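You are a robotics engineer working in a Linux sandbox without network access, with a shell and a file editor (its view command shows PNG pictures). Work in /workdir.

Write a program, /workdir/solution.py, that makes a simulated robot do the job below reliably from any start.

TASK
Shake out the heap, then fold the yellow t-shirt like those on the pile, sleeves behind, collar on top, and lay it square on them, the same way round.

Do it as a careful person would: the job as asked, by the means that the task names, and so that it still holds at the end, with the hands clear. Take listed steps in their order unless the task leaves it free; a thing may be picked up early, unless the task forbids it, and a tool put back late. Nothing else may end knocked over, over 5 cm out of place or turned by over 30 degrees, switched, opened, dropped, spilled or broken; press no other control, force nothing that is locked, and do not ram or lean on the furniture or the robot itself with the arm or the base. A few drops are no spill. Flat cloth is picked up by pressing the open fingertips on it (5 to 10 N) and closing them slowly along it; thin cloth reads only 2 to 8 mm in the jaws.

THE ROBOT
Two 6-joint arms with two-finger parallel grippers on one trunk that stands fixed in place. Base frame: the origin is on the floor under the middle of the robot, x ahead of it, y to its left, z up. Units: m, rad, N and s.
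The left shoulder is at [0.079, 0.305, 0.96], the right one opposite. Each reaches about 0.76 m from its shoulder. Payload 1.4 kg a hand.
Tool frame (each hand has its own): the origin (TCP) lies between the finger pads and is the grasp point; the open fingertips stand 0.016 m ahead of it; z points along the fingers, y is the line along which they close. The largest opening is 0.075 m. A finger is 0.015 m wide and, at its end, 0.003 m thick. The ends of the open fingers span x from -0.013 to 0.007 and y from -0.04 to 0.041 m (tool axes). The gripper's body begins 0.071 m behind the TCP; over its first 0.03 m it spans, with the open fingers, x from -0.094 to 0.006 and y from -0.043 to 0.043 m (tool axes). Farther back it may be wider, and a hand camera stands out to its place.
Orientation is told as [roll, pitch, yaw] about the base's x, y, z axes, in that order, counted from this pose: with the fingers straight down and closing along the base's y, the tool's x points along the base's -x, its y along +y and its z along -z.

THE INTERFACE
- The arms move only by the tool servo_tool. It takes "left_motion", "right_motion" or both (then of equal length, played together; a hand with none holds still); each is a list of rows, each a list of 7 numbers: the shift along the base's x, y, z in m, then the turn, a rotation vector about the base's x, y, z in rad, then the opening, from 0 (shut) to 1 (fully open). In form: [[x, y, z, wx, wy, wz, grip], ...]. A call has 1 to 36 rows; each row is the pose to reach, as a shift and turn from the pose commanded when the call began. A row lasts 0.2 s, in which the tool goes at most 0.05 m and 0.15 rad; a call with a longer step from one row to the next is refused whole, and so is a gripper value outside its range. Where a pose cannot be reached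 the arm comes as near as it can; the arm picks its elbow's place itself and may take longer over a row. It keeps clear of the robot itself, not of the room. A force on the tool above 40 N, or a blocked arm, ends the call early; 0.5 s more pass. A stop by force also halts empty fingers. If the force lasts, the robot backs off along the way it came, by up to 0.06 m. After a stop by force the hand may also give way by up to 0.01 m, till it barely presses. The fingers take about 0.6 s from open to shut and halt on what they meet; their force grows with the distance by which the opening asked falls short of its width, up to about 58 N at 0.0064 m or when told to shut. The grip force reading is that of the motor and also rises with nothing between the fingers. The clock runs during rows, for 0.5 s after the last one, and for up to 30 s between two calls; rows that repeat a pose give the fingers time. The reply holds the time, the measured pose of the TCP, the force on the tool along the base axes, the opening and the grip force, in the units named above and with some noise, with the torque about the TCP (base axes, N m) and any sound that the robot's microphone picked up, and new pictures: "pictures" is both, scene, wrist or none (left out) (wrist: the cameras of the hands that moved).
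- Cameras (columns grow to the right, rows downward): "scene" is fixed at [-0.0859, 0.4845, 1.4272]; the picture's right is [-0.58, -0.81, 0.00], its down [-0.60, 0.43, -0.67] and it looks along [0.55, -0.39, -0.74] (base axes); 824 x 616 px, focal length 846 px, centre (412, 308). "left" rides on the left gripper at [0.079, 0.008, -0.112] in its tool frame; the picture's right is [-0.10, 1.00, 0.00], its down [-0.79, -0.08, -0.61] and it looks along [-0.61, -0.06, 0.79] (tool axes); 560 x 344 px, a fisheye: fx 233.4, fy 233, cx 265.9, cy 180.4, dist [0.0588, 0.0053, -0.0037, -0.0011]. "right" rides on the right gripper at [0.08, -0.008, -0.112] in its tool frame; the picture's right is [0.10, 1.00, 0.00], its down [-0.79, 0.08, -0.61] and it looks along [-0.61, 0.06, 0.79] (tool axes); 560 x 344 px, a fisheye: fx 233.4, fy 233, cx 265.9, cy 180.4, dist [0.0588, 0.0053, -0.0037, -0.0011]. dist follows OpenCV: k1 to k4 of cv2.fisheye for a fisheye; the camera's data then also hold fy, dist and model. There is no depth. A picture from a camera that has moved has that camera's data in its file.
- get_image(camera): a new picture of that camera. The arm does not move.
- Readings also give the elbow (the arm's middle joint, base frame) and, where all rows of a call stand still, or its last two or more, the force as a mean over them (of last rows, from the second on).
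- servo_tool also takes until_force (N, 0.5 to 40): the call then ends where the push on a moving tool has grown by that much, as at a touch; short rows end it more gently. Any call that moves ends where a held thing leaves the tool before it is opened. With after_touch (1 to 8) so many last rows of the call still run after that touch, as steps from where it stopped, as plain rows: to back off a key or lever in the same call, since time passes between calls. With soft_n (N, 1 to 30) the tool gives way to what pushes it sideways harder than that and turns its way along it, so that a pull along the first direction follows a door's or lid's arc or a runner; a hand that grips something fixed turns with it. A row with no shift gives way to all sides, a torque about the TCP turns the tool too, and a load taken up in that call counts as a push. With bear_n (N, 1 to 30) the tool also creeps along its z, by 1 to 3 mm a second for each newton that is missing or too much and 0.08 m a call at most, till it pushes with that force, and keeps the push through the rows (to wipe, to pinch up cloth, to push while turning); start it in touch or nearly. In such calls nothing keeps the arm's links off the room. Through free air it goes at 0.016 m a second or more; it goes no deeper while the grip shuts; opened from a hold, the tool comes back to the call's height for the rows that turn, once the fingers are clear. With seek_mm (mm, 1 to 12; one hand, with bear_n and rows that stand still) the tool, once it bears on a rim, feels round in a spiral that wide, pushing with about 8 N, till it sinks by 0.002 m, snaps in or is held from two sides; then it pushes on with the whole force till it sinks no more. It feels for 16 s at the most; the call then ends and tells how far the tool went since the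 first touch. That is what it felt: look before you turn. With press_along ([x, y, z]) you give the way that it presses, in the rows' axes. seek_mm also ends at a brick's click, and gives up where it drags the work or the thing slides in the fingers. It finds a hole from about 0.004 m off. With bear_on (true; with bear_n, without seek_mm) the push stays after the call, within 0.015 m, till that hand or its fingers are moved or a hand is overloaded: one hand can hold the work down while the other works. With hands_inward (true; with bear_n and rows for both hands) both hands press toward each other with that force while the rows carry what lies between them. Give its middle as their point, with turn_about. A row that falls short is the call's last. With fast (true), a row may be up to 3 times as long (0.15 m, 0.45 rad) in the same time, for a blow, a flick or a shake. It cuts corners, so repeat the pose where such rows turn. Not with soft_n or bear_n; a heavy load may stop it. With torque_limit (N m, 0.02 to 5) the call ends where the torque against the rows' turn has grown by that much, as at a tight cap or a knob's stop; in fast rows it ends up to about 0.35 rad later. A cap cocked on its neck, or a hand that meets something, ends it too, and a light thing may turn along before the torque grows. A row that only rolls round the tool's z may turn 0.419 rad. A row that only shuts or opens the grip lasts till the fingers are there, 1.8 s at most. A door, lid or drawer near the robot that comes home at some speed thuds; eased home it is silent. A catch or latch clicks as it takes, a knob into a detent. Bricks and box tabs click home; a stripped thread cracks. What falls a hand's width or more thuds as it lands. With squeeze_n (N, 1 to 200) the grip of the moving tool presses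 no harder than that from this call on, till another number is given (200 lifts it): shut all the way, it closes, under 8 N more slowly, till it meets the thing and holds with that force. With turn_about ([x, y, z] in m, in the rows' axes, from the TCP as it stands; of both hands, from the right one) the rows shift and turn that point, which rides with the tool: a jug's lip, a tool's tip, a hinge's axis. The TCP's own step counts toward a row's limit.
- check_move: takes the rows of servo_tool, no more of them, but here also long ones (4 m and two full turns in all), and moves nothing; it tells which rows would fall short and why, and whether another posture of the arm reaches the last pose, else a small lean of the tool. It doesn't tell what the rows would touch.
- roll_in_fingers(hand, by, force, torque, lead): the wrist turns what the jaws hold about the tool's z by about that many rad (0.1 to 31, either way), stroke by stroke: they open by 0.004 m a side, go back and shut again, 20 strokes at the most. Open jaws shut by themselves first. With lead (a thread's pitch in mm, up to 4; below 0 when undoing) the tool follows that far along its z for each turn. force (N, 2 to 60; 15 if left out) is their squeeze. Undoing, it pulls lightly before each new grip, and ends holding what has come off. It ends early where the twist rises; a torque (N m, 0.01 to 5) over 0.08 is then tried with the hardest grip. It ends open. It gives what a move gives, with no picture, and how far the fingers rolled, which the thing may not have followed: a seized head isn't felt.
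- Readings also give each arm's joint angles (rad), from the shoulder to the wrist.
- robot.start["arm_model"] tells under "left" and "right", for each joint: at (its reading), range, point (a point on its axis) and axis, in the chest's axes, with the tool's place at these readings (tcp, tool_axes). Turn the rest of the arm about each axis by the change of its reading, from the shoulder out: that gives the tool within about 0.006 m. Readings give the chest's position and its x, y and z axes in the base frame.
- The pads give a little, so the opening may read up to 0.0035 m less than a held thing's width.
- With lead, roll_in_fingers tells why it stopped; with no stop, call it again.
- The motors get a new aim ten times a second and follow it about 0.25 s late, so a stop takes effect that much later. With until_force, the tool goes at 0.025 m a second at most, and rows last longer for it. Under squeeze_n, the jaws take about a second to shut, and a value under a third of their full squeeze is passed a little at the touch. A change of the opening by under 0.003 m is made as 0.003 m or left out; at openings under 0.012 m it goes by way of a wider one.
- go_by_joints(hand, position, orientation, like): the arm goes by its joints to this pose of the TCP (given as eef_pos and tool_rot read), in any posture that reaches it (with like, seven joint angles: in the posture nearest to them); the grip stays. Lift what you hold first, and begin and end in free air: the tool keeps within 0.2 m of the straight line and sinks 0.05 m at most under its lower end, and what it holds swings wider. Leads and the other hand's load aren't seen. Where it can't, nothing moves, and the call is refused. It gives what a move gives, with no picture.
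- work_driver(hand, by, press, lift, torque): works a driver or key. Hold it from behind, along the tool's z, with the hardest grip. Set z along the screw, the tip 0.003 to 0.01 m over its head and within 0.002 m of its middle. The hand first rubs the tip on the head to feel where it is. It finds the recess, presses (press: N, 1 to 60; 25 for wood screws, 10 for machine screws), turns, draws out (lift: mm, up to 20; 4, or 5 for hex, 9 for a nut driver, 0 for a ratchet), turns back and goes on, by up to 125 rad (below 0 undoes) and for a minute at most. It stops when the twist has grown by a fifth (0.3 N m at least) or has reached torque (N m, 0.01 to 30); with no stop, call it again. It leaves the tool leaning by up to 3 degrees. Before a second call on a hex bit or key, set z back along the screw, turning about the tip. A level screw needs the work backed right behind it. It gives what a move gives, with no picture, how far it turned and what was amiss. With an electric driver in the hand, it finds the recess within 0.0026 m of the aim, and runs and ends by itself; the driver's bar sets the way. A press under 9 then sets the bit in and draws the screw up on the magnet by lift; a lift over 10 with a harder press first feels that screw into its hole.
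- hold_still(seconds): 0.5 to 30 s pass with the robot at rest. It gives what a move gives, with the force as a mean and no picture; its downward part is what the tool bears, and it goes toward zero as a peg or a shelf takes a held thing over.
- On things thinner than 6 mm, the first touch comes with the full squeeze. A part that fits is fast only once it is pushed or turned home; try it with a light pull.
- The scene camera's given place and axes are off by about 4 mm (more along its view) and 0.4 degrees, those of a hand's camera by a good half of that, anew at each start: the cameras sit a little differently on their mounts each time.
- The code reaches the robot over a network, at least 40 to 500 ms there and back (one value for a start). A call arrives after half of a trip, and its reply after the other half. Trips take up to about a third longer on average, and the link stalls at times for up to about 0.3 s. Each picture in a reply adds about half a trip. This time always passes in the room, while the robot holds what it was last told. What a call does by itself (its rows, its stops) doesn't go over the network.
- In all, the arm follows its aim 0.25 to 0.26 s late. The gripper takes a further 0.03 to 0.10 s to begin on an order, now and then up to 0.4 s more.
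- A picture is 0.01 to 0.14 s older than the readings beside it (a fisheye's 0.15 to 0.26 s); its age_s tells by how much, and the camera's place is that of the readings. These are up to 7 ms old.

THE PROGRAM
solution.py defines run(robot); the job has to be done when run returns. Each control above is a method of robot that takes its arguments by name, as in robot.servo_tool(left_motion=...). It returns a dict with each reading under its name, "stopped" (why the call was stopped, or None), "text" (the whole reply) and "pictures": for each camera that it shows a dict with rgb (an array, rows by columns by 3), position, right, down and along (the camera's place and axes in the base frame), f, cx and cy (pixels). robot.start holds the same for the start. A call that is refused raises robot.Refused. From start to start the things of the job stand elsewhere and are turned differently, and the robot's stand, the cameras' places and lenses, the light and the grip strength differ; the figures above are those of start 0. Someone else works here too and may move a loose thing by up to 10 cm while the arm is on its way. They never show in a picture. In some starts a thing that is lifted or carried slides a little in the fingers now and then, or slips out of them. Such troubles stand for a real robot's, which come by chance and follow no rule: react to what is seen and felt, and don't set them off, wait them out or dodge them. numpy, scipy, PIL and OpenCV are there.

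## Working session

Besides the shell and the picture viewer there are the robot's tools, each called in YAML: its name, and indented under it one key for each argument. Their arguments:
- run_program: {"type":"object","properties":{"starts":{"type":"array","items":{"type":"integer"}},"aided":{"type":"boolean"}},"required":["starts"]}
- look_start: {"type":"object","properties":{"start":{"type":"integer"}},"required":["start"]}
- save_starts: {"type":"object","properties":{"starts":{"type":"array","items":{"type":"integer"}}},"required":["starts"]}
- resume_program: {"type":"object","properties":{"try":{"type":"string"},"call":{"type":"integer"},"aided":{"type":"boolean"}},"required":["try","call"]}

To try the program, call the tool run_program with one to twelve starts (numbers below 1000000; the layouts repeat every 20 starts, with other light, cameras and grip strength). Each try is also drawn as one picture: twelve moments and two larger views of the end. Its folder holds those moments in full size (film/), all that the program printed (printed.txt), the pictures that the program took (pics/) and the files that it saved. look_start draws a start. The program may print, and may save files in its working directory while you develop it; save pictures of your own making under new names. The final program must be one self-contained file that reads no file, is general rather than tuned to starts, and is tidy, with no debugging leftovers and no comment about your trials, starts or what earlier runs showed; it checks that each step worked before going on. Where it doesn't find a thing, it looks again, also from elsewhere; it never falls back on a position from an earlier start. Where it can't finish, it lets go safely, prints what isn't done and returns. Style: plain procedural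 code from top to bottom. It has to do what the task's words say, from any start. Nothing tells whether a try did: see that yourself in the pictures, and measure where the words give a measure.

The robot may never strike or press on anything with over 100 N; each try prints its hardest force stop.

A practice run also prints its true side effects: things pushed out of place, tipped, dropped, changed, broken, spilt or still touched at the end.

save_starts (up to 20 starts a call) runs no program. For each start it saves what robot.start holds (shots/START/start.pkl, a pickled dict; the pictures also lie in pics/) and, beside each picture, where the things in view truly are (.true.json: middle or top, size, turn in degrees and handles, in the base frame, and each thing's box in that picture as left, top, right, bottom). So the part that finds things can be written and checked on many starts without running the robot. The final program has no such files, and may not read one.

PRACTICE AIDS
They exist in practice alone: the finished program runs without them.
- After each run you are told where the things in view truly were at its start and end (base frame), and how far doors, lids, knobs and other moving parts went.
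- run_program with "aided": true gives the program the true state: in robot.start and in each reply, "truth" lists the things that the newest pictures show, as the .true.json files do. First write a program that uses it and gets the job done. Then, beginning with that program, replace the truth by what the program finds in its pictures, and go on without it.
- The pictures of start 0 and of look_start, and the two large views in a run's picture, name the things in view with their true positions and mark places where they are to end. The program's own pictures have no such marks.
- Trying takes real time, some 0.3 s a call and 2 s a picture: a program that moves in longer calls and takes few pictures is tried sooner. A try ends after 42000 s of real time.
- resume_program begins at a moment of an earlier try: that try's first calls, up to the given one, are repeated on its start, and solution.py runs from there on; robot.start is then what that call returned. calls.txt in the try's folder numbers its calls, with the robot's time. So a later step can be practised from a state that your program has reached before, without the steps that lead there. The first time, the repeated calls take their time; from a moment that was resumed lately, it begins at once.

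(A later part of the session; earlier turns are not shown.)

```bash
cd /workdir/dev; cat m4.py
```

```text
# ---------------------------------------------------------------- shaking out

def lean_for(grasps):
    """How far the hands must lean toward each other to take the grasps without the arms meeting; or None."""
    across = unit(grasps["left"][0] - grasps["right"][0])
    for lean in (0.15, 0.35, 0.55):
        found = {h: stance(h, edge + 0.01 * heading(azimuth(h, edge)), way, 0.025, -lean * side * across)
                 for (h, (edge, way)), side in zip(grasps.items(), (1, -1))}
        if not all(found.values()):
            return None
        log("   room", lean, [clearance({h: lifted(h, pose[:2], rise) for h, pose in found.items()}) for rise in (0, 0.09)])  #DEV
        if all(clearance({h: lifted(h, pose[:2], rise) for h, pose in found.items()}) > 0.047 for rise in (0, 0.09)):
            return lean
    return None


def share_out(*pair):
    """Gives each of two grasps to the hand on its side; or None if the hands cannot take them."""
    grasps = dict(zip(HANDS, sorted(pair, key=lambda grasp: -grasp[0][1])))
    return grasps if lean_for(grasps) else None


def nearest(tips, xy):
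    return min(tips, key=lambda tip: norm(tip[0] - xy))[:2]


def lay_by_tip(view, tips, held, tried):
    """Hangs the shirt from one tip and draws it out in a strip, which has its farthest corner for its other end."""
    held = np.array(held if held else [view["outline"].mean(0)])

    def cost(tip):
        edge, _, blunt = tip
        awkward = abs(norm(edge - BASE["left"][:2]) - 0.38) > 0.17
        return blunt - 0.5 * norm(held - edge).min() + 0.2 * awkward + sum(norm(xy - edge) < 0.04 for xy in tried)

    grasp = next(((edge, way) for edge, way, _ in sorted(tips, key=cost) if stance("left", edge, way, 0.033)), None)
    if not grasp:
        raise Trouble("the shirt is out of reach")
    tried.append(grasp[0])
    pinch(view, {"left": grasp}, 0.033, doubt=0.02)
    tried.clear()
    way = lay({"left": np.array([0.42, 0.6, 1.34])}, {"left": np.array([0.42, 0.07])})
    held = [fingertips("left")[:2]]
    release(["left"], 0.015 * way)
    return held


def take_pair(view, grasps, ends, bite=0.022):
    """Pinches with both hands, their wrists set against the turn that they will make on the way to the ends."""
    turn = wrap(bearing(ends["left"] - ends["right"]) - bearing(grasps["left"][0] - grasps["right"][0]))
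    rolls = {h: (azimuth(h, ends[h]) - azimuth(h, grasps[h][0]) - turn) / 2 for h in HANDS}
    pinch(view, grasps, bite, lean_for(grasps), rolls)
    return norm(fingertips("left") - fingertips("right"))


def lay_by_pair(view, grasps, end):
    """Hangs the shirt from two tips and lays it away from the robot, so that what hung down lies near."""
    top, end = np.array([0.26, 0.3, 1.21]), np.array(end)
    span = min(take_pair(view, grasps, both(end, 1.31, 0.45), 0.028) - 0.005, 0.46)
    way = lay(both(top, 1.31, span), both(end, 1.31, span))
    held = [fingertips(h)[:2] for h in HANDS]
    release(HANDS, 0.015 * way)
    return held


def lay_by_hem(view, grasps):
    """Hangs the shirt from its hem and lays it flat toward the robot."""
    top, end, span = np.array([0.659, 0.139, 1.23]), np.array([0.276, 0.296]), SHIRT_WIDTH - 0.035
    span = min(take_pair(view, grasps, both(end, 1.18, span)) + 0.04, span)
    way = lay(both(top, 1.18, span), both(end, 1.18, span), 0.032)
    held = [fingertips(h)[:2] for h in HANDS]
    release(HANDS, 0.015 * way)
    return held


def change_hands(view, grasps):
    """Lays the hem down so that each hand can take the corner that the other one had."""
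    top, end, span = np.array([0.33, 0.43, 1.2]), np.array([0.39, 0.3]), SHIRT_WIDTH - 0.035
    span = min(take_pair(view, grasps, both(end, 1.05, span)) + 0.02, span)
    way = lay(both(top, 1.1, span), both(end, 1.05, span))
    pivot = fingertips("right")[:2]
    release(["right"], 0.015 * way)
    play(parking())
    arc = [at(pivot + (span - 0.01) * heading(a), TABLE_Z + 0.035) for a in np.linspace(1.05, -0.8, 7)[1:]]
    carry({"left": (arc[:-1], pose_at("left", arc[-1], turned_yaw("left", arc[-1], -1.85)))}, 0.035)
    held = [pivot, fingertips("left")[:2]]
    release(["left"], 0.015 * unit(arc[-1] - arc[-2])[:2])
    return held


def edge_near(view, xy, way):
    """A grasp on the edge that lies just behind xy."""
    u, w = local(view["outline"], (xy - 0.02 * way, way)).T
    return view["outline"][np.argmin(np.hypot(2 * u, w))], way


def lies_flat(view, frame, tries):
    patch = view["patch"]
    body = share(patch, frame, (-0.14, 0.14), (0.008, 0.36))
    corner = min(share(patch, frame, (s * 0.125, s * 0.145), (0.005, 0.025)) for s in (1, -1))
    length = min(ends_at(view, frame, s * 0.075)[1] for s in (1, -1))
    sleeve = min(share(patch, frame, (s * 0.165, s * 0.215), (0.22, 0.42)) for s in (1, -1))
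    log("FLAT? body %.3f corner %.2f length %.3f sleeve %.2f" % (body, corner, length, sleeve), frame)  #DEV
    return body > 0.99 and corner > 0.7 and length > SHIRT_LENGTH - 0.03 and sleeve > (0.08 if tries < 3 else 0.02)


def choose_pair(tips, held, last):
    """Grasps at the two ends of a strip; or at the point that hung lowest and the held tip farthest from it."""
    if last == "tip":
        far = max(tips, key=lambda tip: norm(tip[0] - held[0]))[:2]
        near = nearest(tips, held[0])
        log("   strip", norm(far[0] - near[0]))  #DEV
        return share_out(far, near) if norm(far[0] - near[0]) > 0.43 else None
    depths = [abs(local(tip[0], (held[0], unit(held[1] - held[0])))[0]) for tip in tips]
    peak = tips[np.argmax(depths)][:2]
    far = nearest(tips, max(held, key=lambda xy: norm(xy - peak[0])))
    log("   peak", max(depths), peak, far)  #DEV
    return share_out(peak, far) if max(depths) > 0.17 else None


def shake_out():
    """Lifts, shakes and lays the shirt until it lies flat on its front, hem near. Gives the view and the hem's frame."""
    moves, held, tried = [], [], []
    for _ in range(25):
        if S["reply"]["t"] > S["limit"]: raise SystemError("time cap")  #DEV
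        last, hems = moves[-1] if moves else None, sum(move not in ("tip", "pair") for move in moves)
        try:
            view = overview("after_%s" % last, TABLE_Z + (0.004 if last == "hem" else 0.008))
            tips = find_tips(view)
            hem = find_hem(view, tips, [np.mean(held, 0)] if last in ("hem", "change") else [])
            printed = print_of(view, view["yellow"])[1]
            log("STATE", last, "hem", hem, "print", printed)  #DEV
            grasps, move = None, "hem"
            if hem:
                frame, width = hem
                squared = square_up(view, frame, (1, -1))
                if last == "hem" and printed < 0.0003 and lies_flat(view, squared, hems):
                    return view, squared
                corners = [(world([u, ends_at(view, frame, u)[0]], frame), frame[1])
                           for u in (width / 2 - 0.02, 0.02 - width / 2)]
                grasps = share_out(*corners) if hems < 5 else None
                if grasps and last != "change" and (printed > 0.002) != (grasps["right"] is corners[0]):
                    move = "change"
            if not grasps and last == "change":
                grasps = share_out(*(edge_near(view, xy, left_of(unit(held[1] - held[0]))) for xy in held))
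            if not grasps and (moves[-2:] == ["tip", "tip"] or last == "pair" and moves.count("pair") < 4):
                grasps, move = choose_pair(tips, held, last), "pair"
            if not grasps:
                move, moves = "tip", moves if last == "tip" else []
                if hem and any(stance("left", *corner, 0.033) for corner in corners):
                    tips, moves = [(*corner, 0) for corner in corners], ["tip"]
            log("MOVE", move)  #DEV
            if move == "tip":
                held = lay_by_tip(view, tips, held, tried)
            elif move == "pair":
                held = lay_by_pair(view, grasps, (0.55, 0.187) if last == "tip" else (0.6, 0.21))
            else:
                held = lay_by_hem(view, grasps) if move == "hem" else change_hands(view, grasps)
            moves.append(move)
        except Trouble as trouble:
            print("While shaking out:", trouble)
            log("TROUBLE", trouble)  #DEV
            let_go()
            moves += ["failed"] * 2
    raise Trouble("the shirt would not lie flat")


# ---------------------------------------------------------------- folding

def fold_in(view, frame, side, point, to_along, crease):
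    """Turns a point of the shirt's edge over onto its back, so that the side comes to the width of the pile."""
    inward = -side * left_of(frame[1])
    bite = pinch(view, {"left": (world(point, frame), inward)})
    move = max(2 * (abs(point[0]) - bite - crease), 0.04) * inward + (to_along - point[1]) * frame[1]
    steps = [(norm(move) * (1 - math.cos(a)) / 2, 0.4 * norm(move) * math.sin(a) + 0.016 * a / np.pi)
             for a in np.linspace(0, np.pi, 7)[1:]]
    turn_over(["left"], unit(move), steps, 0.6, 0.03)
    release(["left"], 0.01 * inward)


def fold_side(view, frame, side):
    """Folds one side onto the back: the hem's corner, the sleeve, then whatever still sticks out."""
    flat = (view, frame)
    level = np.clip(outermost(view, frame, side, (0.22, 0.44))[1], 0.29, 0.35)
    tucks = 0
    for _ in range(7):
        corner, sleeve, widest = (outermost(view, frame, side, along) for along in ((0.012, 0.035), (0.2, 0.44), (0.02, 0.44)))
        log("WIDTHS", side, np.array([side * outermost(view, frame, side, (w - 0.01, w + 0.01))[0] for w in (0.025, 0.1, 0.2, 0.3, 0.37)]), "corner", corner, "sleeve", sleeve, "widest", widest)  #DEV
        if side * corner[0] > 0.125:
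            point, to_along, crease = np.array([corner[0], 0.028]), 0.043, 0.0945 - 0.0025 * side
            log("MOVE corner", side, point)  #DEV
        elif side * sleeve[0] > 0.15:
            point, to_along, crease = sleeve, level + 0.01, 0.0785
            log("MOVE sleeve", side, point)  #DEV
        elif side * widest[0] > (0.107 if tucks < 2 else 0.12):
            to_along, crease, tucks = np.clip(widest[1], 0.03, 0.37), 0.076, tucks + 1
            point = outermost(view, frame, side, (to_along - 0.005, to_along + 0.005))
            log("MOVE tuck", side, point)  #DEV
        else:
            return view, frame
        try:
            fold_in(view, frame, side, point, to_along, crease)
        except Trouble as trouble:
            print("While folding a side:", trouble)
            log("TROUBLE", trouble)  #DEV
            let_go()
        view = overview("side")
        frame = follow(*flat, view, side)
        S["frame"] = frame  #DEV
    raise Trouble("a side would not stay folded")


def near_corners(view, frame):
    """Grasps for both hands at the near end of the narrow shirt."""
    start = ends_at(view, frame, 0)[0]
    sides = np.array([outermost(view, frame, s, (start, start + 0.05))[0] for s in (1, -1)])
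    half = np.clip((sides[0] - sides[1]) / 2 - 0.02, 0.068, 0.08)
    return {h: (world([u, ends_at(view, frame, u)[0]], frame), frame[1])
            for h, u in zip(HANDS, sides.mean() + np.array([half, -half]))}


def fold_in_half(view, frame):
    """Folds the hem onto the shoulders. Lifting it first draws the shirt nearer."""
    log("MOVE half")  #DEV
    hem, shoulders = (world([np.mean([outermost(view, frame, s, (w - 0.03, w + 0.03))[0] for s in (1, -1)]), w], frame)
                      for w in (0.03, 0.35))
    log("AXIS", local(hem, frame), local(shoulders, frame))  #DEV
    frame = (hem - 0.03 * frame[1], unit(shoulders - hem))
    length = np.mean([np.ptp(ends_at(view, frame, u)) for u in (0.06, -0.06)])
    far = 0.304 + 1.2 * np.clip(length - 0.42, -0.02, 0.02)
    log("LENGTH", length, far)  #DEV
    pinch(view, near_corners(view, frame), 0.026, lean=0.3)
    steps = [(part * far, height) for part, height in ((0, 0.18), (0.32, 0.175), (0.65, 0.15), (0.87, 0.085), (1, 0.025))]
    turn_over(HANDS, frame[1], steps, 0.3, 0.04)
    release(HANDS, 0.01 * frame[1])
    view = overview("half", TABLE_Z + 0.015)
    places = local(view["outline"], frame)
    size = np.ptp(places, axis=0)
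    log("HALF", size, places.min(0), places.max(0))  #DEV
    if np.any(np.abs(size - [FOLDED_WIDTH, FOLDED_LENGTH]) > 0.06):
        raise Trouble("the fold came out askew")
    return view, (world(places.min(0) + [size[0] / 2, 0], frame), frame[1]), size


def turn_face_up(view, frame):
    """Lifts the folded shirt by its fold and lays it down on its other side."""
    log("MOVE flip")  #DEV
    pinch(view, near_corners(view, frame), 0.03, lean=0.3, doubt=0.02)
    now = {h: measured(h) for h in HANDS}
    across = (now["left"][0] - now["right"][0])[:2]
    up, down = {}, {}
    for h, side in zip(HANDS, (1, -1)):
        yaw = split(now[h][1])[0] + bearing(left_of(RUNWAY[1])) - bearing(across)
        lean = -0.3 * side * left_of(RUNWAY[1])
        top, *via, end = (at(world([side * (norm(across) / 2 + 0.002), along], RUNWAY), z)
                          for along, z in ((0, 0.985), (0.09, 0.915), (0.21, 0.805), (0.258, 0.772)))
        up[h] = ([now[h][0] + at(0.05 * frame[1], 0.13), now[h][0] + at(0.03 * frame[1], 0.23)], pose_at(h, top, yaw, lean))
        down[h] = (via, pose_at(h, end, yaw, lean - 0.4 * RUNWAY[1]))
    carry(up, 0.04)
    carry(down, 0.03)
    release(HANDS, 0.01 * RUNWAY[1], 0.03, 0.035 * RUNWAY[1])


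# ---------------------------------------------------------------- stacking

def pile_in(cam):
    return find_folded(read_view([cam], PILE_Z - 0.01), "pale")


def find_pile():
    """Finds the pile from above, then measures its place from close by. Gives the picture from above."""
    for spin in (1.7, 2.1, 1.3, 0.9, 1.7):
        cam = look(spin, "pile")
        pile = pile_in(cam)
        if pile and abs(spin - spin_for(pile[0])) > 0.3:
            cam = look(spin_for(pile[0]), "pile")
            pile = pile_in(cam)
        if not pile:
            continue
        hover = pose_at("left", at(pile[0] - 0.04 * pile[1], PILE_Z + 0.08), bearing(pile[1]) + np.pi / 2)
        play({"left": swing("left", hover, 0.1)}, rest=2)
        close = colours(from_above(picture("left", "pileclose"), PILE_Z - 0.008))
        score, S["pile"] = fit_folded((close["pale"] | close["blue"]) * 1.0 - close["wood"], [pile], 0.04)
        log("PILE", pile, "close", S["pile"], score, "true", S.get("true pile"))  #DEV
        if score > 0.3:
            return cam
    raise Trouble("the pile is not to be seen")


def tow_path(start, way, pile):
    """The fingers' path and heading that bring the shirt, trailing behind them, round and straight onto the pile."""
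    trail, count = S.get("trail", 0.12), 70
    first = bearing(way)
    last = first + 2 + wrap(bearing(-pile[1]) - first - 2)
    goal = pile[0] - 0.1 * pile[1]

    def unroll(x):
        angles = np.interp(np.linspace(0, 1, count), np.linspace(0, 1, len(x) + 1), [first, *x[1:], last])
        ways = heading(angles)
        tail = start - trail * way + (np.cumsum(ways, 0) - way) * x[0] / (count - 1)
        return tail + trail * ways, angles, np.linspace(x[0], 0, count)

    def faults(x):
        path, angles, left = unroll(x)
        flank = path - 0.05 * heading(angles) + 0.11 * left_of(heading(angles))
        return np.concatenate([
            200 * (path[-1] - goal), [x[0]],
            0.3 * np.diff(angles) / math.sqrt(x[0] / count),
            0.3 * np.maximum(np.diff(angles) * count / x[0] - 8, 0),
            (angles - last) * np.interp(left, [0.13, 0.23, 0.33], [5, 1, 0]),
            40 * np.maximum(norm(path - BASE["left"][:2]) - 0.645, 0),
            20 * np.maximum(0.03 - off_pile(flank, pile), 0) * np.interp(left, [0.25, 0.35], [0, 1])])

    guess = [1.3 * norm(goal - start) + 0.1, *np.linspace(first, last, 16)[1:-1]]
    return unroll(least_squares(faults, guess, bounds=([0.02] + [-np.inf] * 14, np.inf)).x)


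def tow(way, pile):
    """Draws the held shirt over the table to the pile's collar, and its front high over the pile's edge.

    The hand bears most of the weight there, or the shirt would drag the pile along.
    """
    path, angles, left = tow_path(fingertips("left")[:2], way, pile)
    heights = np.interp(off_pile(path, pile), [0, 0.025, 0.06, 0.1], [TOW_Z, TOW_Z - 0.015, 0.795, TABLE_Z + 0.015])
    poses = [S["origin"]["left"]]
    yaws = split(poses[0][1])[0] + angles - angles[0]
    for xy, yaw, z in list(zip(path, yaws, heights))[1:max(2, np.sum(left > 0.15))]:
        p, R = pose_at("left", at(xy, z + 0.016), yaw, 0.7 * split(poses[-1][1])[1])
        poses.append((p - 0.016 * (UP + R[:, 2]), R))
    move_held(into_rows({"left": poses}, 0, 0.03), rest=1)


def set_down(pile, length):
    """Draws the shirt's tail steeply up the pile's edge, so that it does not drag, and lowers the shirt about it.

    length is how far the tail lies behind the fingers.
    """
    arc = [(length - slack) * heading(angle) for slack, angle in ((0.06, 0.8), (0.014, 0.76), (0.011, 0.56), (0.006, 0.35), (-0.002, 0.15))]
    places = [at(world([0, FOLDED_LENGTH / 2 - gone], pile), PILE_Z + height + 0.016) for gone, height in arc]
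    yaw = split(measured("left")[1])[0]
    while not allowed("left", places[-1], posed(yaw, (0, 0))) and norm(places[-1] - places[-2]) > 0.02:
        places[-1] = places[-1] + 0.002 * at(pile[1], 0.5)
    carry({"left": (places[:-1], pose_at("left", places[-1], yaw, slack=0))}, 0.03)
    snap("left", "laid")  #DEV
    beyond = places[-1] - at(0.03 * pile[1], 0)
    release(["left"], opening=0.025, sweep=-0.025 * pile[1] * allowed("left", beyond, posed(yaw, (0, 0))))


def stack(size):
    """Draws the folded shirt by its fold onto the pile and checks how it lies there."""
    above = find_pile()
    place, collar, spin = np.array([0.43, 0.22]), np.pi, 0.0
    for _ in range(4):
        view = overview("flipped", ground(place) + 0.015, spin)
        folded = find_folded(view, "yellow", collar + np.arange(-1, 1.01, 0.1))
        if not folded:
            raise Trouble("the folded shirt does not show its front")
        pile = pile_in(above)
        log("CHECK", local(view["outline"], folded).min(0), local(view["outline"], folded).max(0))  #DEV
        log("FINAL", local(folded[0], pile), wrap(bearing(folded[1]) - bearing(pile[1])), S.get("truth"), S.get("true pile"))  #DEV
        if norm(folded[0] - pile[0]) < 0.04:
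            return np.abs([f(local(view["outline"], pile), 0) for f in (np.min, np.max)]) - np.array([FOLDED_WIDTH, FOLDED_LENGTH]) / 2
        log("MOVE tow")  #DEV
        edge = world([0, ends_at(view, folded, 0)[0]], folded)
        roll = wrap(bearing(folded[1]) + np.pi / 2 - azimuth("left", edge))
        try:
            bite = pinch(view, {"left": (edge, folded[1])}, 0.052, rolls={"left": roll}, doubt=0.02)
            snap("left", "pinched")  #DEV
            tow(-folded[1], S["pile"])
            snap("scene", "towing")  #DEV
            set_down(S["pile"], size, bite)
        except Trouble as trouble:
            print("While stacking:", trouble)
            log("TROUBLE", trouble)  #DEV
            let_go()
        snap("left", "released")  #DEV
        snap("scene", "released")  #DEV
        collar = split(measured("left")[1])[0] - np.pi / 2
        place = fingertips("left")[:2] + 0.1 * heading(collar)
        spin = spin_for(pile[0] if norm(place - pile[0]) < 0.1 else place)
    raise Trouble("the folded shirt would not go onto the pile")


def run(robot):
    S.update(robot=robot, reply=robot.start, grip={h: 1.0 for h in HANDS}, pile=None,
             weight=np.eye(3) / 0.05 ** 2, evidence=np.zeros(3))
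    S["origin"] = {h: measured(h) for h in HANDS}
    S["limit"] = 350  #DEV
    for _ in range(1):
        try:
            view, frame = shake_out()
            for side in (1, -1):
                view, frame = fold_side(view, frame, side)
            view, frame, size = fold_in_half(view, frame)
            turn_face_up(view, frame)
            gaps = stack(size)
            log("GAPS", gaps)  #DEV
            return
        except Trouble as trouble:
            print("Starting over:", trouble)
            log("TROUBLE", trouble)  #DEV
            let_go()
        except Exception as e:  #DEV
            import traceback  #DEV
            log(traceback.format_exc())  #DEV
            print(repr(e))  #DEV
            return  #DEV
    print("The shirt is not folded and stacked.")
```

```bash
cd /workdir/dev; cat ed.py; cat res.py; cat jaws.py; cat /tmp/t13.py; cat /tmp/t10.py; cat t_dry.py
```

```text
def sub(p,a,b,n=1):
    p='/workdir/dev/%s.py'%p
    s=open(p).read(); assert s.count(a)>=1,(p,a); assert n==0 or s.count(a)==1,('many',p,a); open(p,'w').write(s.replace(a,b))
def between(p,a,b,new):
    p='/workdir/dev/%s.py'%p
    s=open(p).read(); i=s.index(a); j=s.index(b,i+1) if b else len(s); open(p,'w').write(s[:i]+new+s[j:])
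"""res.py runs... -> tow stop, laid and final views of resumed tries in the pile frame"""
import sys,re; sys.path.insert(0,'/workdir/dev')
from lib2 import *
import final
m=final.m; ims=[]; names=[]
pile=(np.array([0.067,0.587]),m.unit([0.684,0.729]))
dp=shot(sorted(glob.glob('/workdir/runs/028_start40/shot_*_left_pile.pkl'))[-1])
for r in sys.argv[1:]:
    for tag,z in (('pinched',0.755),('towing',0.76),('laid',0.795),('released',0.795),('flipped',0.797)):
        d=shot(sorted(glob.glob(r+'/shot_*_left_%s.pkl'%tag))[-1]); fr=pile; eps=np.zeros(3)
        if tag=='flipped': fr=m.find_folded(m.read_view([cam_of(m,dp)],m.PILE_Z-0.01),'pale'); eps=dp['eps']
        if tag=='towing': fr=(m.world([0,0.12],pile),pile[1])
        if tag=='pinched': p,R=d['pose']; way=m.heading(m.split(R)[0]-np.pi/2); fr=(p[:2]+0.05*way,way)
        im,P=final.rect(cam_of(m,d),eps,fr,z,0.17,0.001)
        if tag in('laid','released','flipped'): cv2.rectangle(im,P((0.0945,0.1145)),P((-0.0945,-0.1145)),(0,0,255),1)
        ims.append(im); names.append('%s %s %.1f'%(r[5:8],tag,d['opening']*1000))
cv2.imwrite('/workdir/view/a.png',mont(ims,5,None,names))
"""jaws.py runs... -> close-ups of the jaws in every wrist picture after the hover"""
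import sys,re,glob; sys.path.insert(0,'/workdir/dev')
from lib2 import *
ims=[];names=[]
for r in sys.argv[2:]:
  for f in sorted(glob.glob(r+'/shot_*_left_*.pkl')):
    d=shot(f)
    if d['tag'] in ('flipped','hover'): continue
    im=d['cam']['rgb'][70:270,130:400,::-1]
    im=cv2.resize(im,None,fx=1.7,fy=1.7,interpolation=cv2.INTER_CUBIC); im=np.clip(255*(im/255.)**0.7,0,255).astype(np.uint8)
    ims.append(im); names.append('%s %s %.1f'%(r[5:8],d['tag'],d['opening']*1000))
cv2.imwrite('/workdir/view/a.png',mont(ims,int(sys.argv[1]),None,names))
import sys,re; sys.path.insert(0,'/workdir/dev')
from fake2 import *
from scipy.optimize import least_squares
m=setup(); r=begin(m,False); globals().update({k:getattr(m,k) for k in 'bearing wrap heading left_of norm BASE off_pile math'.split()})
def tow_path(start, way, pile, knots, reach):
    trail, count = 0.12, 70
    first = bearing(way)
    last = first + 2 + wrap(bearing(-pile[1]) - first - 2)
    goal = pile[0] - 0.1 * pile[1]
    def unroll(x):
        angles = np.interp(np.linspace(0, 1, count), np.linspace(0, 1, len(x) + 1), [first, *x[1:], last])
        ways = heading(angles)
        tail = start - trail * way + (np.cumsum(ways, 0) - way) * x[0] / (count - 1)
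        return tail + trail * ways, angles, np.linspace(x[0], 0, count)
    def faults(x):
        path, angles, left = unroll(x)
        flank = path - 0.05 * heading(angles) + 0.11 * left_of(heading(angles))
        return np.concatenate([
            200 * (path[-1] - goal), [x[0]],
            0.3 * np.diff(angles) / math.sqrt(x[0] / count),
            (angles - last) * np.interp(left, knots, [5, 1, 0]),
            40 * np.maximum(norm(path - BASE["left"][:2]) - reach, 0),
            20 * np.maximum(0.03 - off_pile(flank, pile), 0) * np.interp(left, [0.25, 0.35], [0, 1])])
    guess = [1.3 * norm(goal - start) + 0.1, *np.linspace(first, last, 16)[1:-1]]
    return unroll(least_squares(faults, guess, bounds=([0.02] + [-np.inf] * 14, np.inf)).x)
P=pickle.load(open('/tmp/piles.pkl','rb')); ims=[]; names=[]
for knots,reach in (([.08,.18,.28],.63),([.16,.26,.36],.65),([.22,.32,.42],.67)):
  for k in (4,0,5,8,12,13):
    t=P[k]; pile=(np.array(t['centre'][:2]),m.heading(np.radians(t['yaw']+90))); way=m.heading(-0.33)
    path,ang,left=tow_path(np.array([0.47,0.17]),way,pile,knots,reach); out=[]
    for ell in (0.08,0.12,0.16):
        tail=path[0]-ell*way
        for q,l in zip(path,left):
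            tail=q-ell*m.unit(q-tail)
            if l<0.15: break
        out.append(m.wrap(m.bearing(q-tail)-m.bearing(-pile[1])))
    print(knots,k,t['yaw']+90,'len %.2f'%left[0],np.round(out,2),'maxcurv %.1f'%(np.diff(ang).max()/left[0]*69),'r %.3f'%norm(path-BASE['left'][:2]).max())
    im=np.full((*m.GRID.shape[:2],3),255,np.uint8)
    for pts,col in ((path,(0,0,255)),(path-0.2*m.heading(ang),(0,160,0)),(path-0.1*m.heading(ang)+0.095*m.left_of(m.heading(ang)),(200,0,0)),(m.world(np.array([[1,1],[1,-1],[-1,-1],[-1,1],[1,1]])*[0.0945,0.1145],pile),(0,0,0)),(m.world([[0,-0.1],[0,0.3]],pile),(0,0,0))):
        cv2.polylines(im,[np.int32([px(q) for q in pts])],False,col,2)
    ims.append(crop(im,-0.2,0.8,0.1,1.0,0.55)); names.append(str(k))
cv2.imwrite('/workdir/view/a.png',mont(ims,6,None,names))
import sys; sys.path.insert(0,'/workdir/dev')
from lib2 import *
m=load('m1','m2',quiet=True)
def prof(view,frame):
    P=m.local(view['outline'],frame); out=[]
    for ax,reach in ((0,0.09),(1,0.07)):
        for s in (1,-1):
            e=[(s*P[np.abs(P[:,1-ax]-t)<0.005,ax]).max(initial=0) for t in np.linspace(-reach,reach,15)]
            out.append((np.median(e),(s*P[:,ax]).max(),np.min(e)))
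    return np.array(out)
for r in sorted(glob.glob('runs/028*')):
    fs=sorted(glob.glob(r+'/shot_*_flipped.pkl')); ps=sorted(glob.glob(r+'/shot_*_left_pile.pkl'))
    if len(fs)<2: continue
    for k,f in enumerate((fs[0],fs[-1])):
        d=shot(f); cam=cam_of(m,d); v=m.read_view([cam],(0.755,0.797)[k])
        pile=m.find_folded(m.read_view([cam_of(m,shot(ps[-1]))],m.PILE_Z-0.01),'pale')
        fo=m.find_folded(v,'yellow'); p=prof(v,fo); spot,_=m.print_of(v,v['yellow'])
        fill=v['patch'].sum()*4e-6/((p[0,0]+p[1,0])*(p[2,0]+p[3,0]))
        s='%s %s size %.3f %.3f ext %.3f %.3f out %s in %s print %s'%(r[-2:],('flip ','final')[k],p[0,0]+p[1,0],p[2,0]+p[3,0],p[0,1]+p[1,1],p[2,1]+p[3,1],((p[:,1]-p[:,0])*1000).round(),((p[:,0]-p[:,2])*1000).round(),(m.local(spot,fo)*1000).round())
        if k: q=prof(v,pile); H=np.array([.0945,.0945,.1145,.1145]); s+=' | med %s max %s ang %.2f'%(((q[:,0]-H)*1000).round(),((q[:,1]-H)*1000).round(),m.wrap(m.bearing(fo[1])-m.bearing(pile[1])))
        print(s)
    v=m.read_view([cam_of(m,shot(ps[-1]))],m.PILE_Z-0.01); print('      pile print',(m.local(m.print_of(v,v['pale'])[0],pile)*1000).round())
import sys; sys.path.insert(0,'/workdir/dev')
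from fake2 import *
import time
m=setup(); r=begin(m)
def stage(s): print('==',s,'%.1f'%(time.time()-t0)); m.look(0)
t0=time.time(); r.verbose='-v' in sys.argv
stage('tip'); v=view_of(m,'007_start0/shot_*heap.pkl'); held=m.lay_by_tip(v,m.find_tips(v),[],[])
stage('ends'); g=m.share_out((np.array([0.42,0.55]),np.array([0,-1.])),(np.array([0.42,0.05]),np.array([0,1.]))); held=m.lay_by_pair(v,g,(0.55,0.187))
stage('peak'); v=view_of(m,'007_start10/shot_*first.pkl'); tips=m.find_tips(v); g=m.share_out(m.nearest(tips,[0.3,0.2]),m.nearest(tips,[0.63,0.5])); held=m.lay_by_pair(v,g,(0.6,0.21))
stage('hem'); v=view_of(m,'007_start10/shot_*second.pkl'); fr,w=m.find_hem(v,m.find_tips(v),[]); c=[(m.world([u,m.ends_at(v,fr,u)[0]],fr),fr[1]) for u in (w/2-0.02,0.02-w/2)]
g=m.share_out(*c); m.lay_by_hem(v,g)
stage('change'); held=m.change_hands(v,g)
stage('hem2'); a=m.left_of(m.unit(held[1]-held[0])); g=m.share_out((held[0]-0.02*a,a),(held[1]-0.02*a,a)); print(g); m.lay_by_hem(v,g)
stage('sleeve'); v=view_of(m,'009_start10/shot_*laid.pkl'); fr=m.square_up(v,m.find_hem(v,m.find_tips(v),[np.array([0.25,0.3])])[0],(1,-1)); m.log=print; print(m.lies_flat(v,fr,1)); m.log=lambda *a:None
fr=(np.array([0.25,0.32]),m.heading(1.29-np.pi/2))
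for s in (1,-1):
    stage('corner'); m.fold_in(v,fr,s,np.array([s*0.155,0.028]),0.043,0.087); stage('sleeve'); m.fold_in(v,fr,s,np.array([s*0.235,0.33]),0.34,0.0785)
stage('half'); nc=m.near_corners; m.near_corners=lambda v,fr:{h:(m.world([u,0],fr),fr[1]) for h,u in zip(m.HANDS,(0.075,-0.075))}
v2=view_of(m,'021_start21/shot_*half.pkl',0.755); m.overview=lambda *a:v2
m.fold_in_half(v,fr); stage('flip'); m.turn_face_up(v2,(m.world([0,0.16],fr),fr[1]))
v3=view_of(m,'014_start10/shot_*flipped.pkl',0.755); m.overview=lambda *a:v3
P=pickle.load(open('/tmp/piles.pkl','rb')); m.side_error=lambda *a:0.01
ims=[]
for k,t in P.items():
  for off in ((0,0),(0.012,-0.025)):
    pile=(np.array(t['centre'][:2])+off,m.heading(np.radians(t['yaw']+90))); m.S['pile']=pile; m.look(0)
    rel=m.release; m.release=lambda *a,**kw:(print('== stack',k,pile[0].round(3),m.fingertips('left').round(3),m.local(m.fingertips('left')[:2],pile).round(3),m.split(m.measured('left')[1])[1].round(2),'yaw err %.2f'%m.wrap(m.split(m.measured('left')[1])[0]-m.bearing(pile[1])-np.pi/2),kw['sweep']),rel(*a,**kw))
    m.pinch(v3,{'left':(np.array([0.555,0.25]),np.array([-1.,0]))},0.035,rolls={'left':-1.5}); path,ang,left=m.tow_path(m.fingertips('left')[:2],np.array([1.,0]),pile)
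    m.tow(np.array([1.,0]),pile); m.set_down(pile,np.array([0.19,0.225]),0.052); m.release=rel
    if off==(0,0):
        im=np.full((*m.GRID.shape[:2],3),255,np.uint8)
        for pts,col in ((path,(0,0,255)),(path-0.2*m.heading(ang),(0,160,0)),(path-0.1*m.heading(ang)+0.095*m.left_of(m.heading(ang)),(200,0,0)),(m.world(np.array([[1,1],[1,-1],[-1,-1],[-1,1],[1,1]])*[0.0945,0.1145],pile),(0,0,0)),(m.world([[0,-0.1],[0,0.3]],pile),(0,0,0))):
            cv2.polylines(im,[np.int32([px(q) for q in pts])],False,col,2)
        ims.append(crop(im,-0.2,0.8,0.1,1.0,0.55))
cv2.imwrite('/workdir/view/a.png',mont(ims,6,None,[str(k) for k in P]))
print(time.time()-t0)
```

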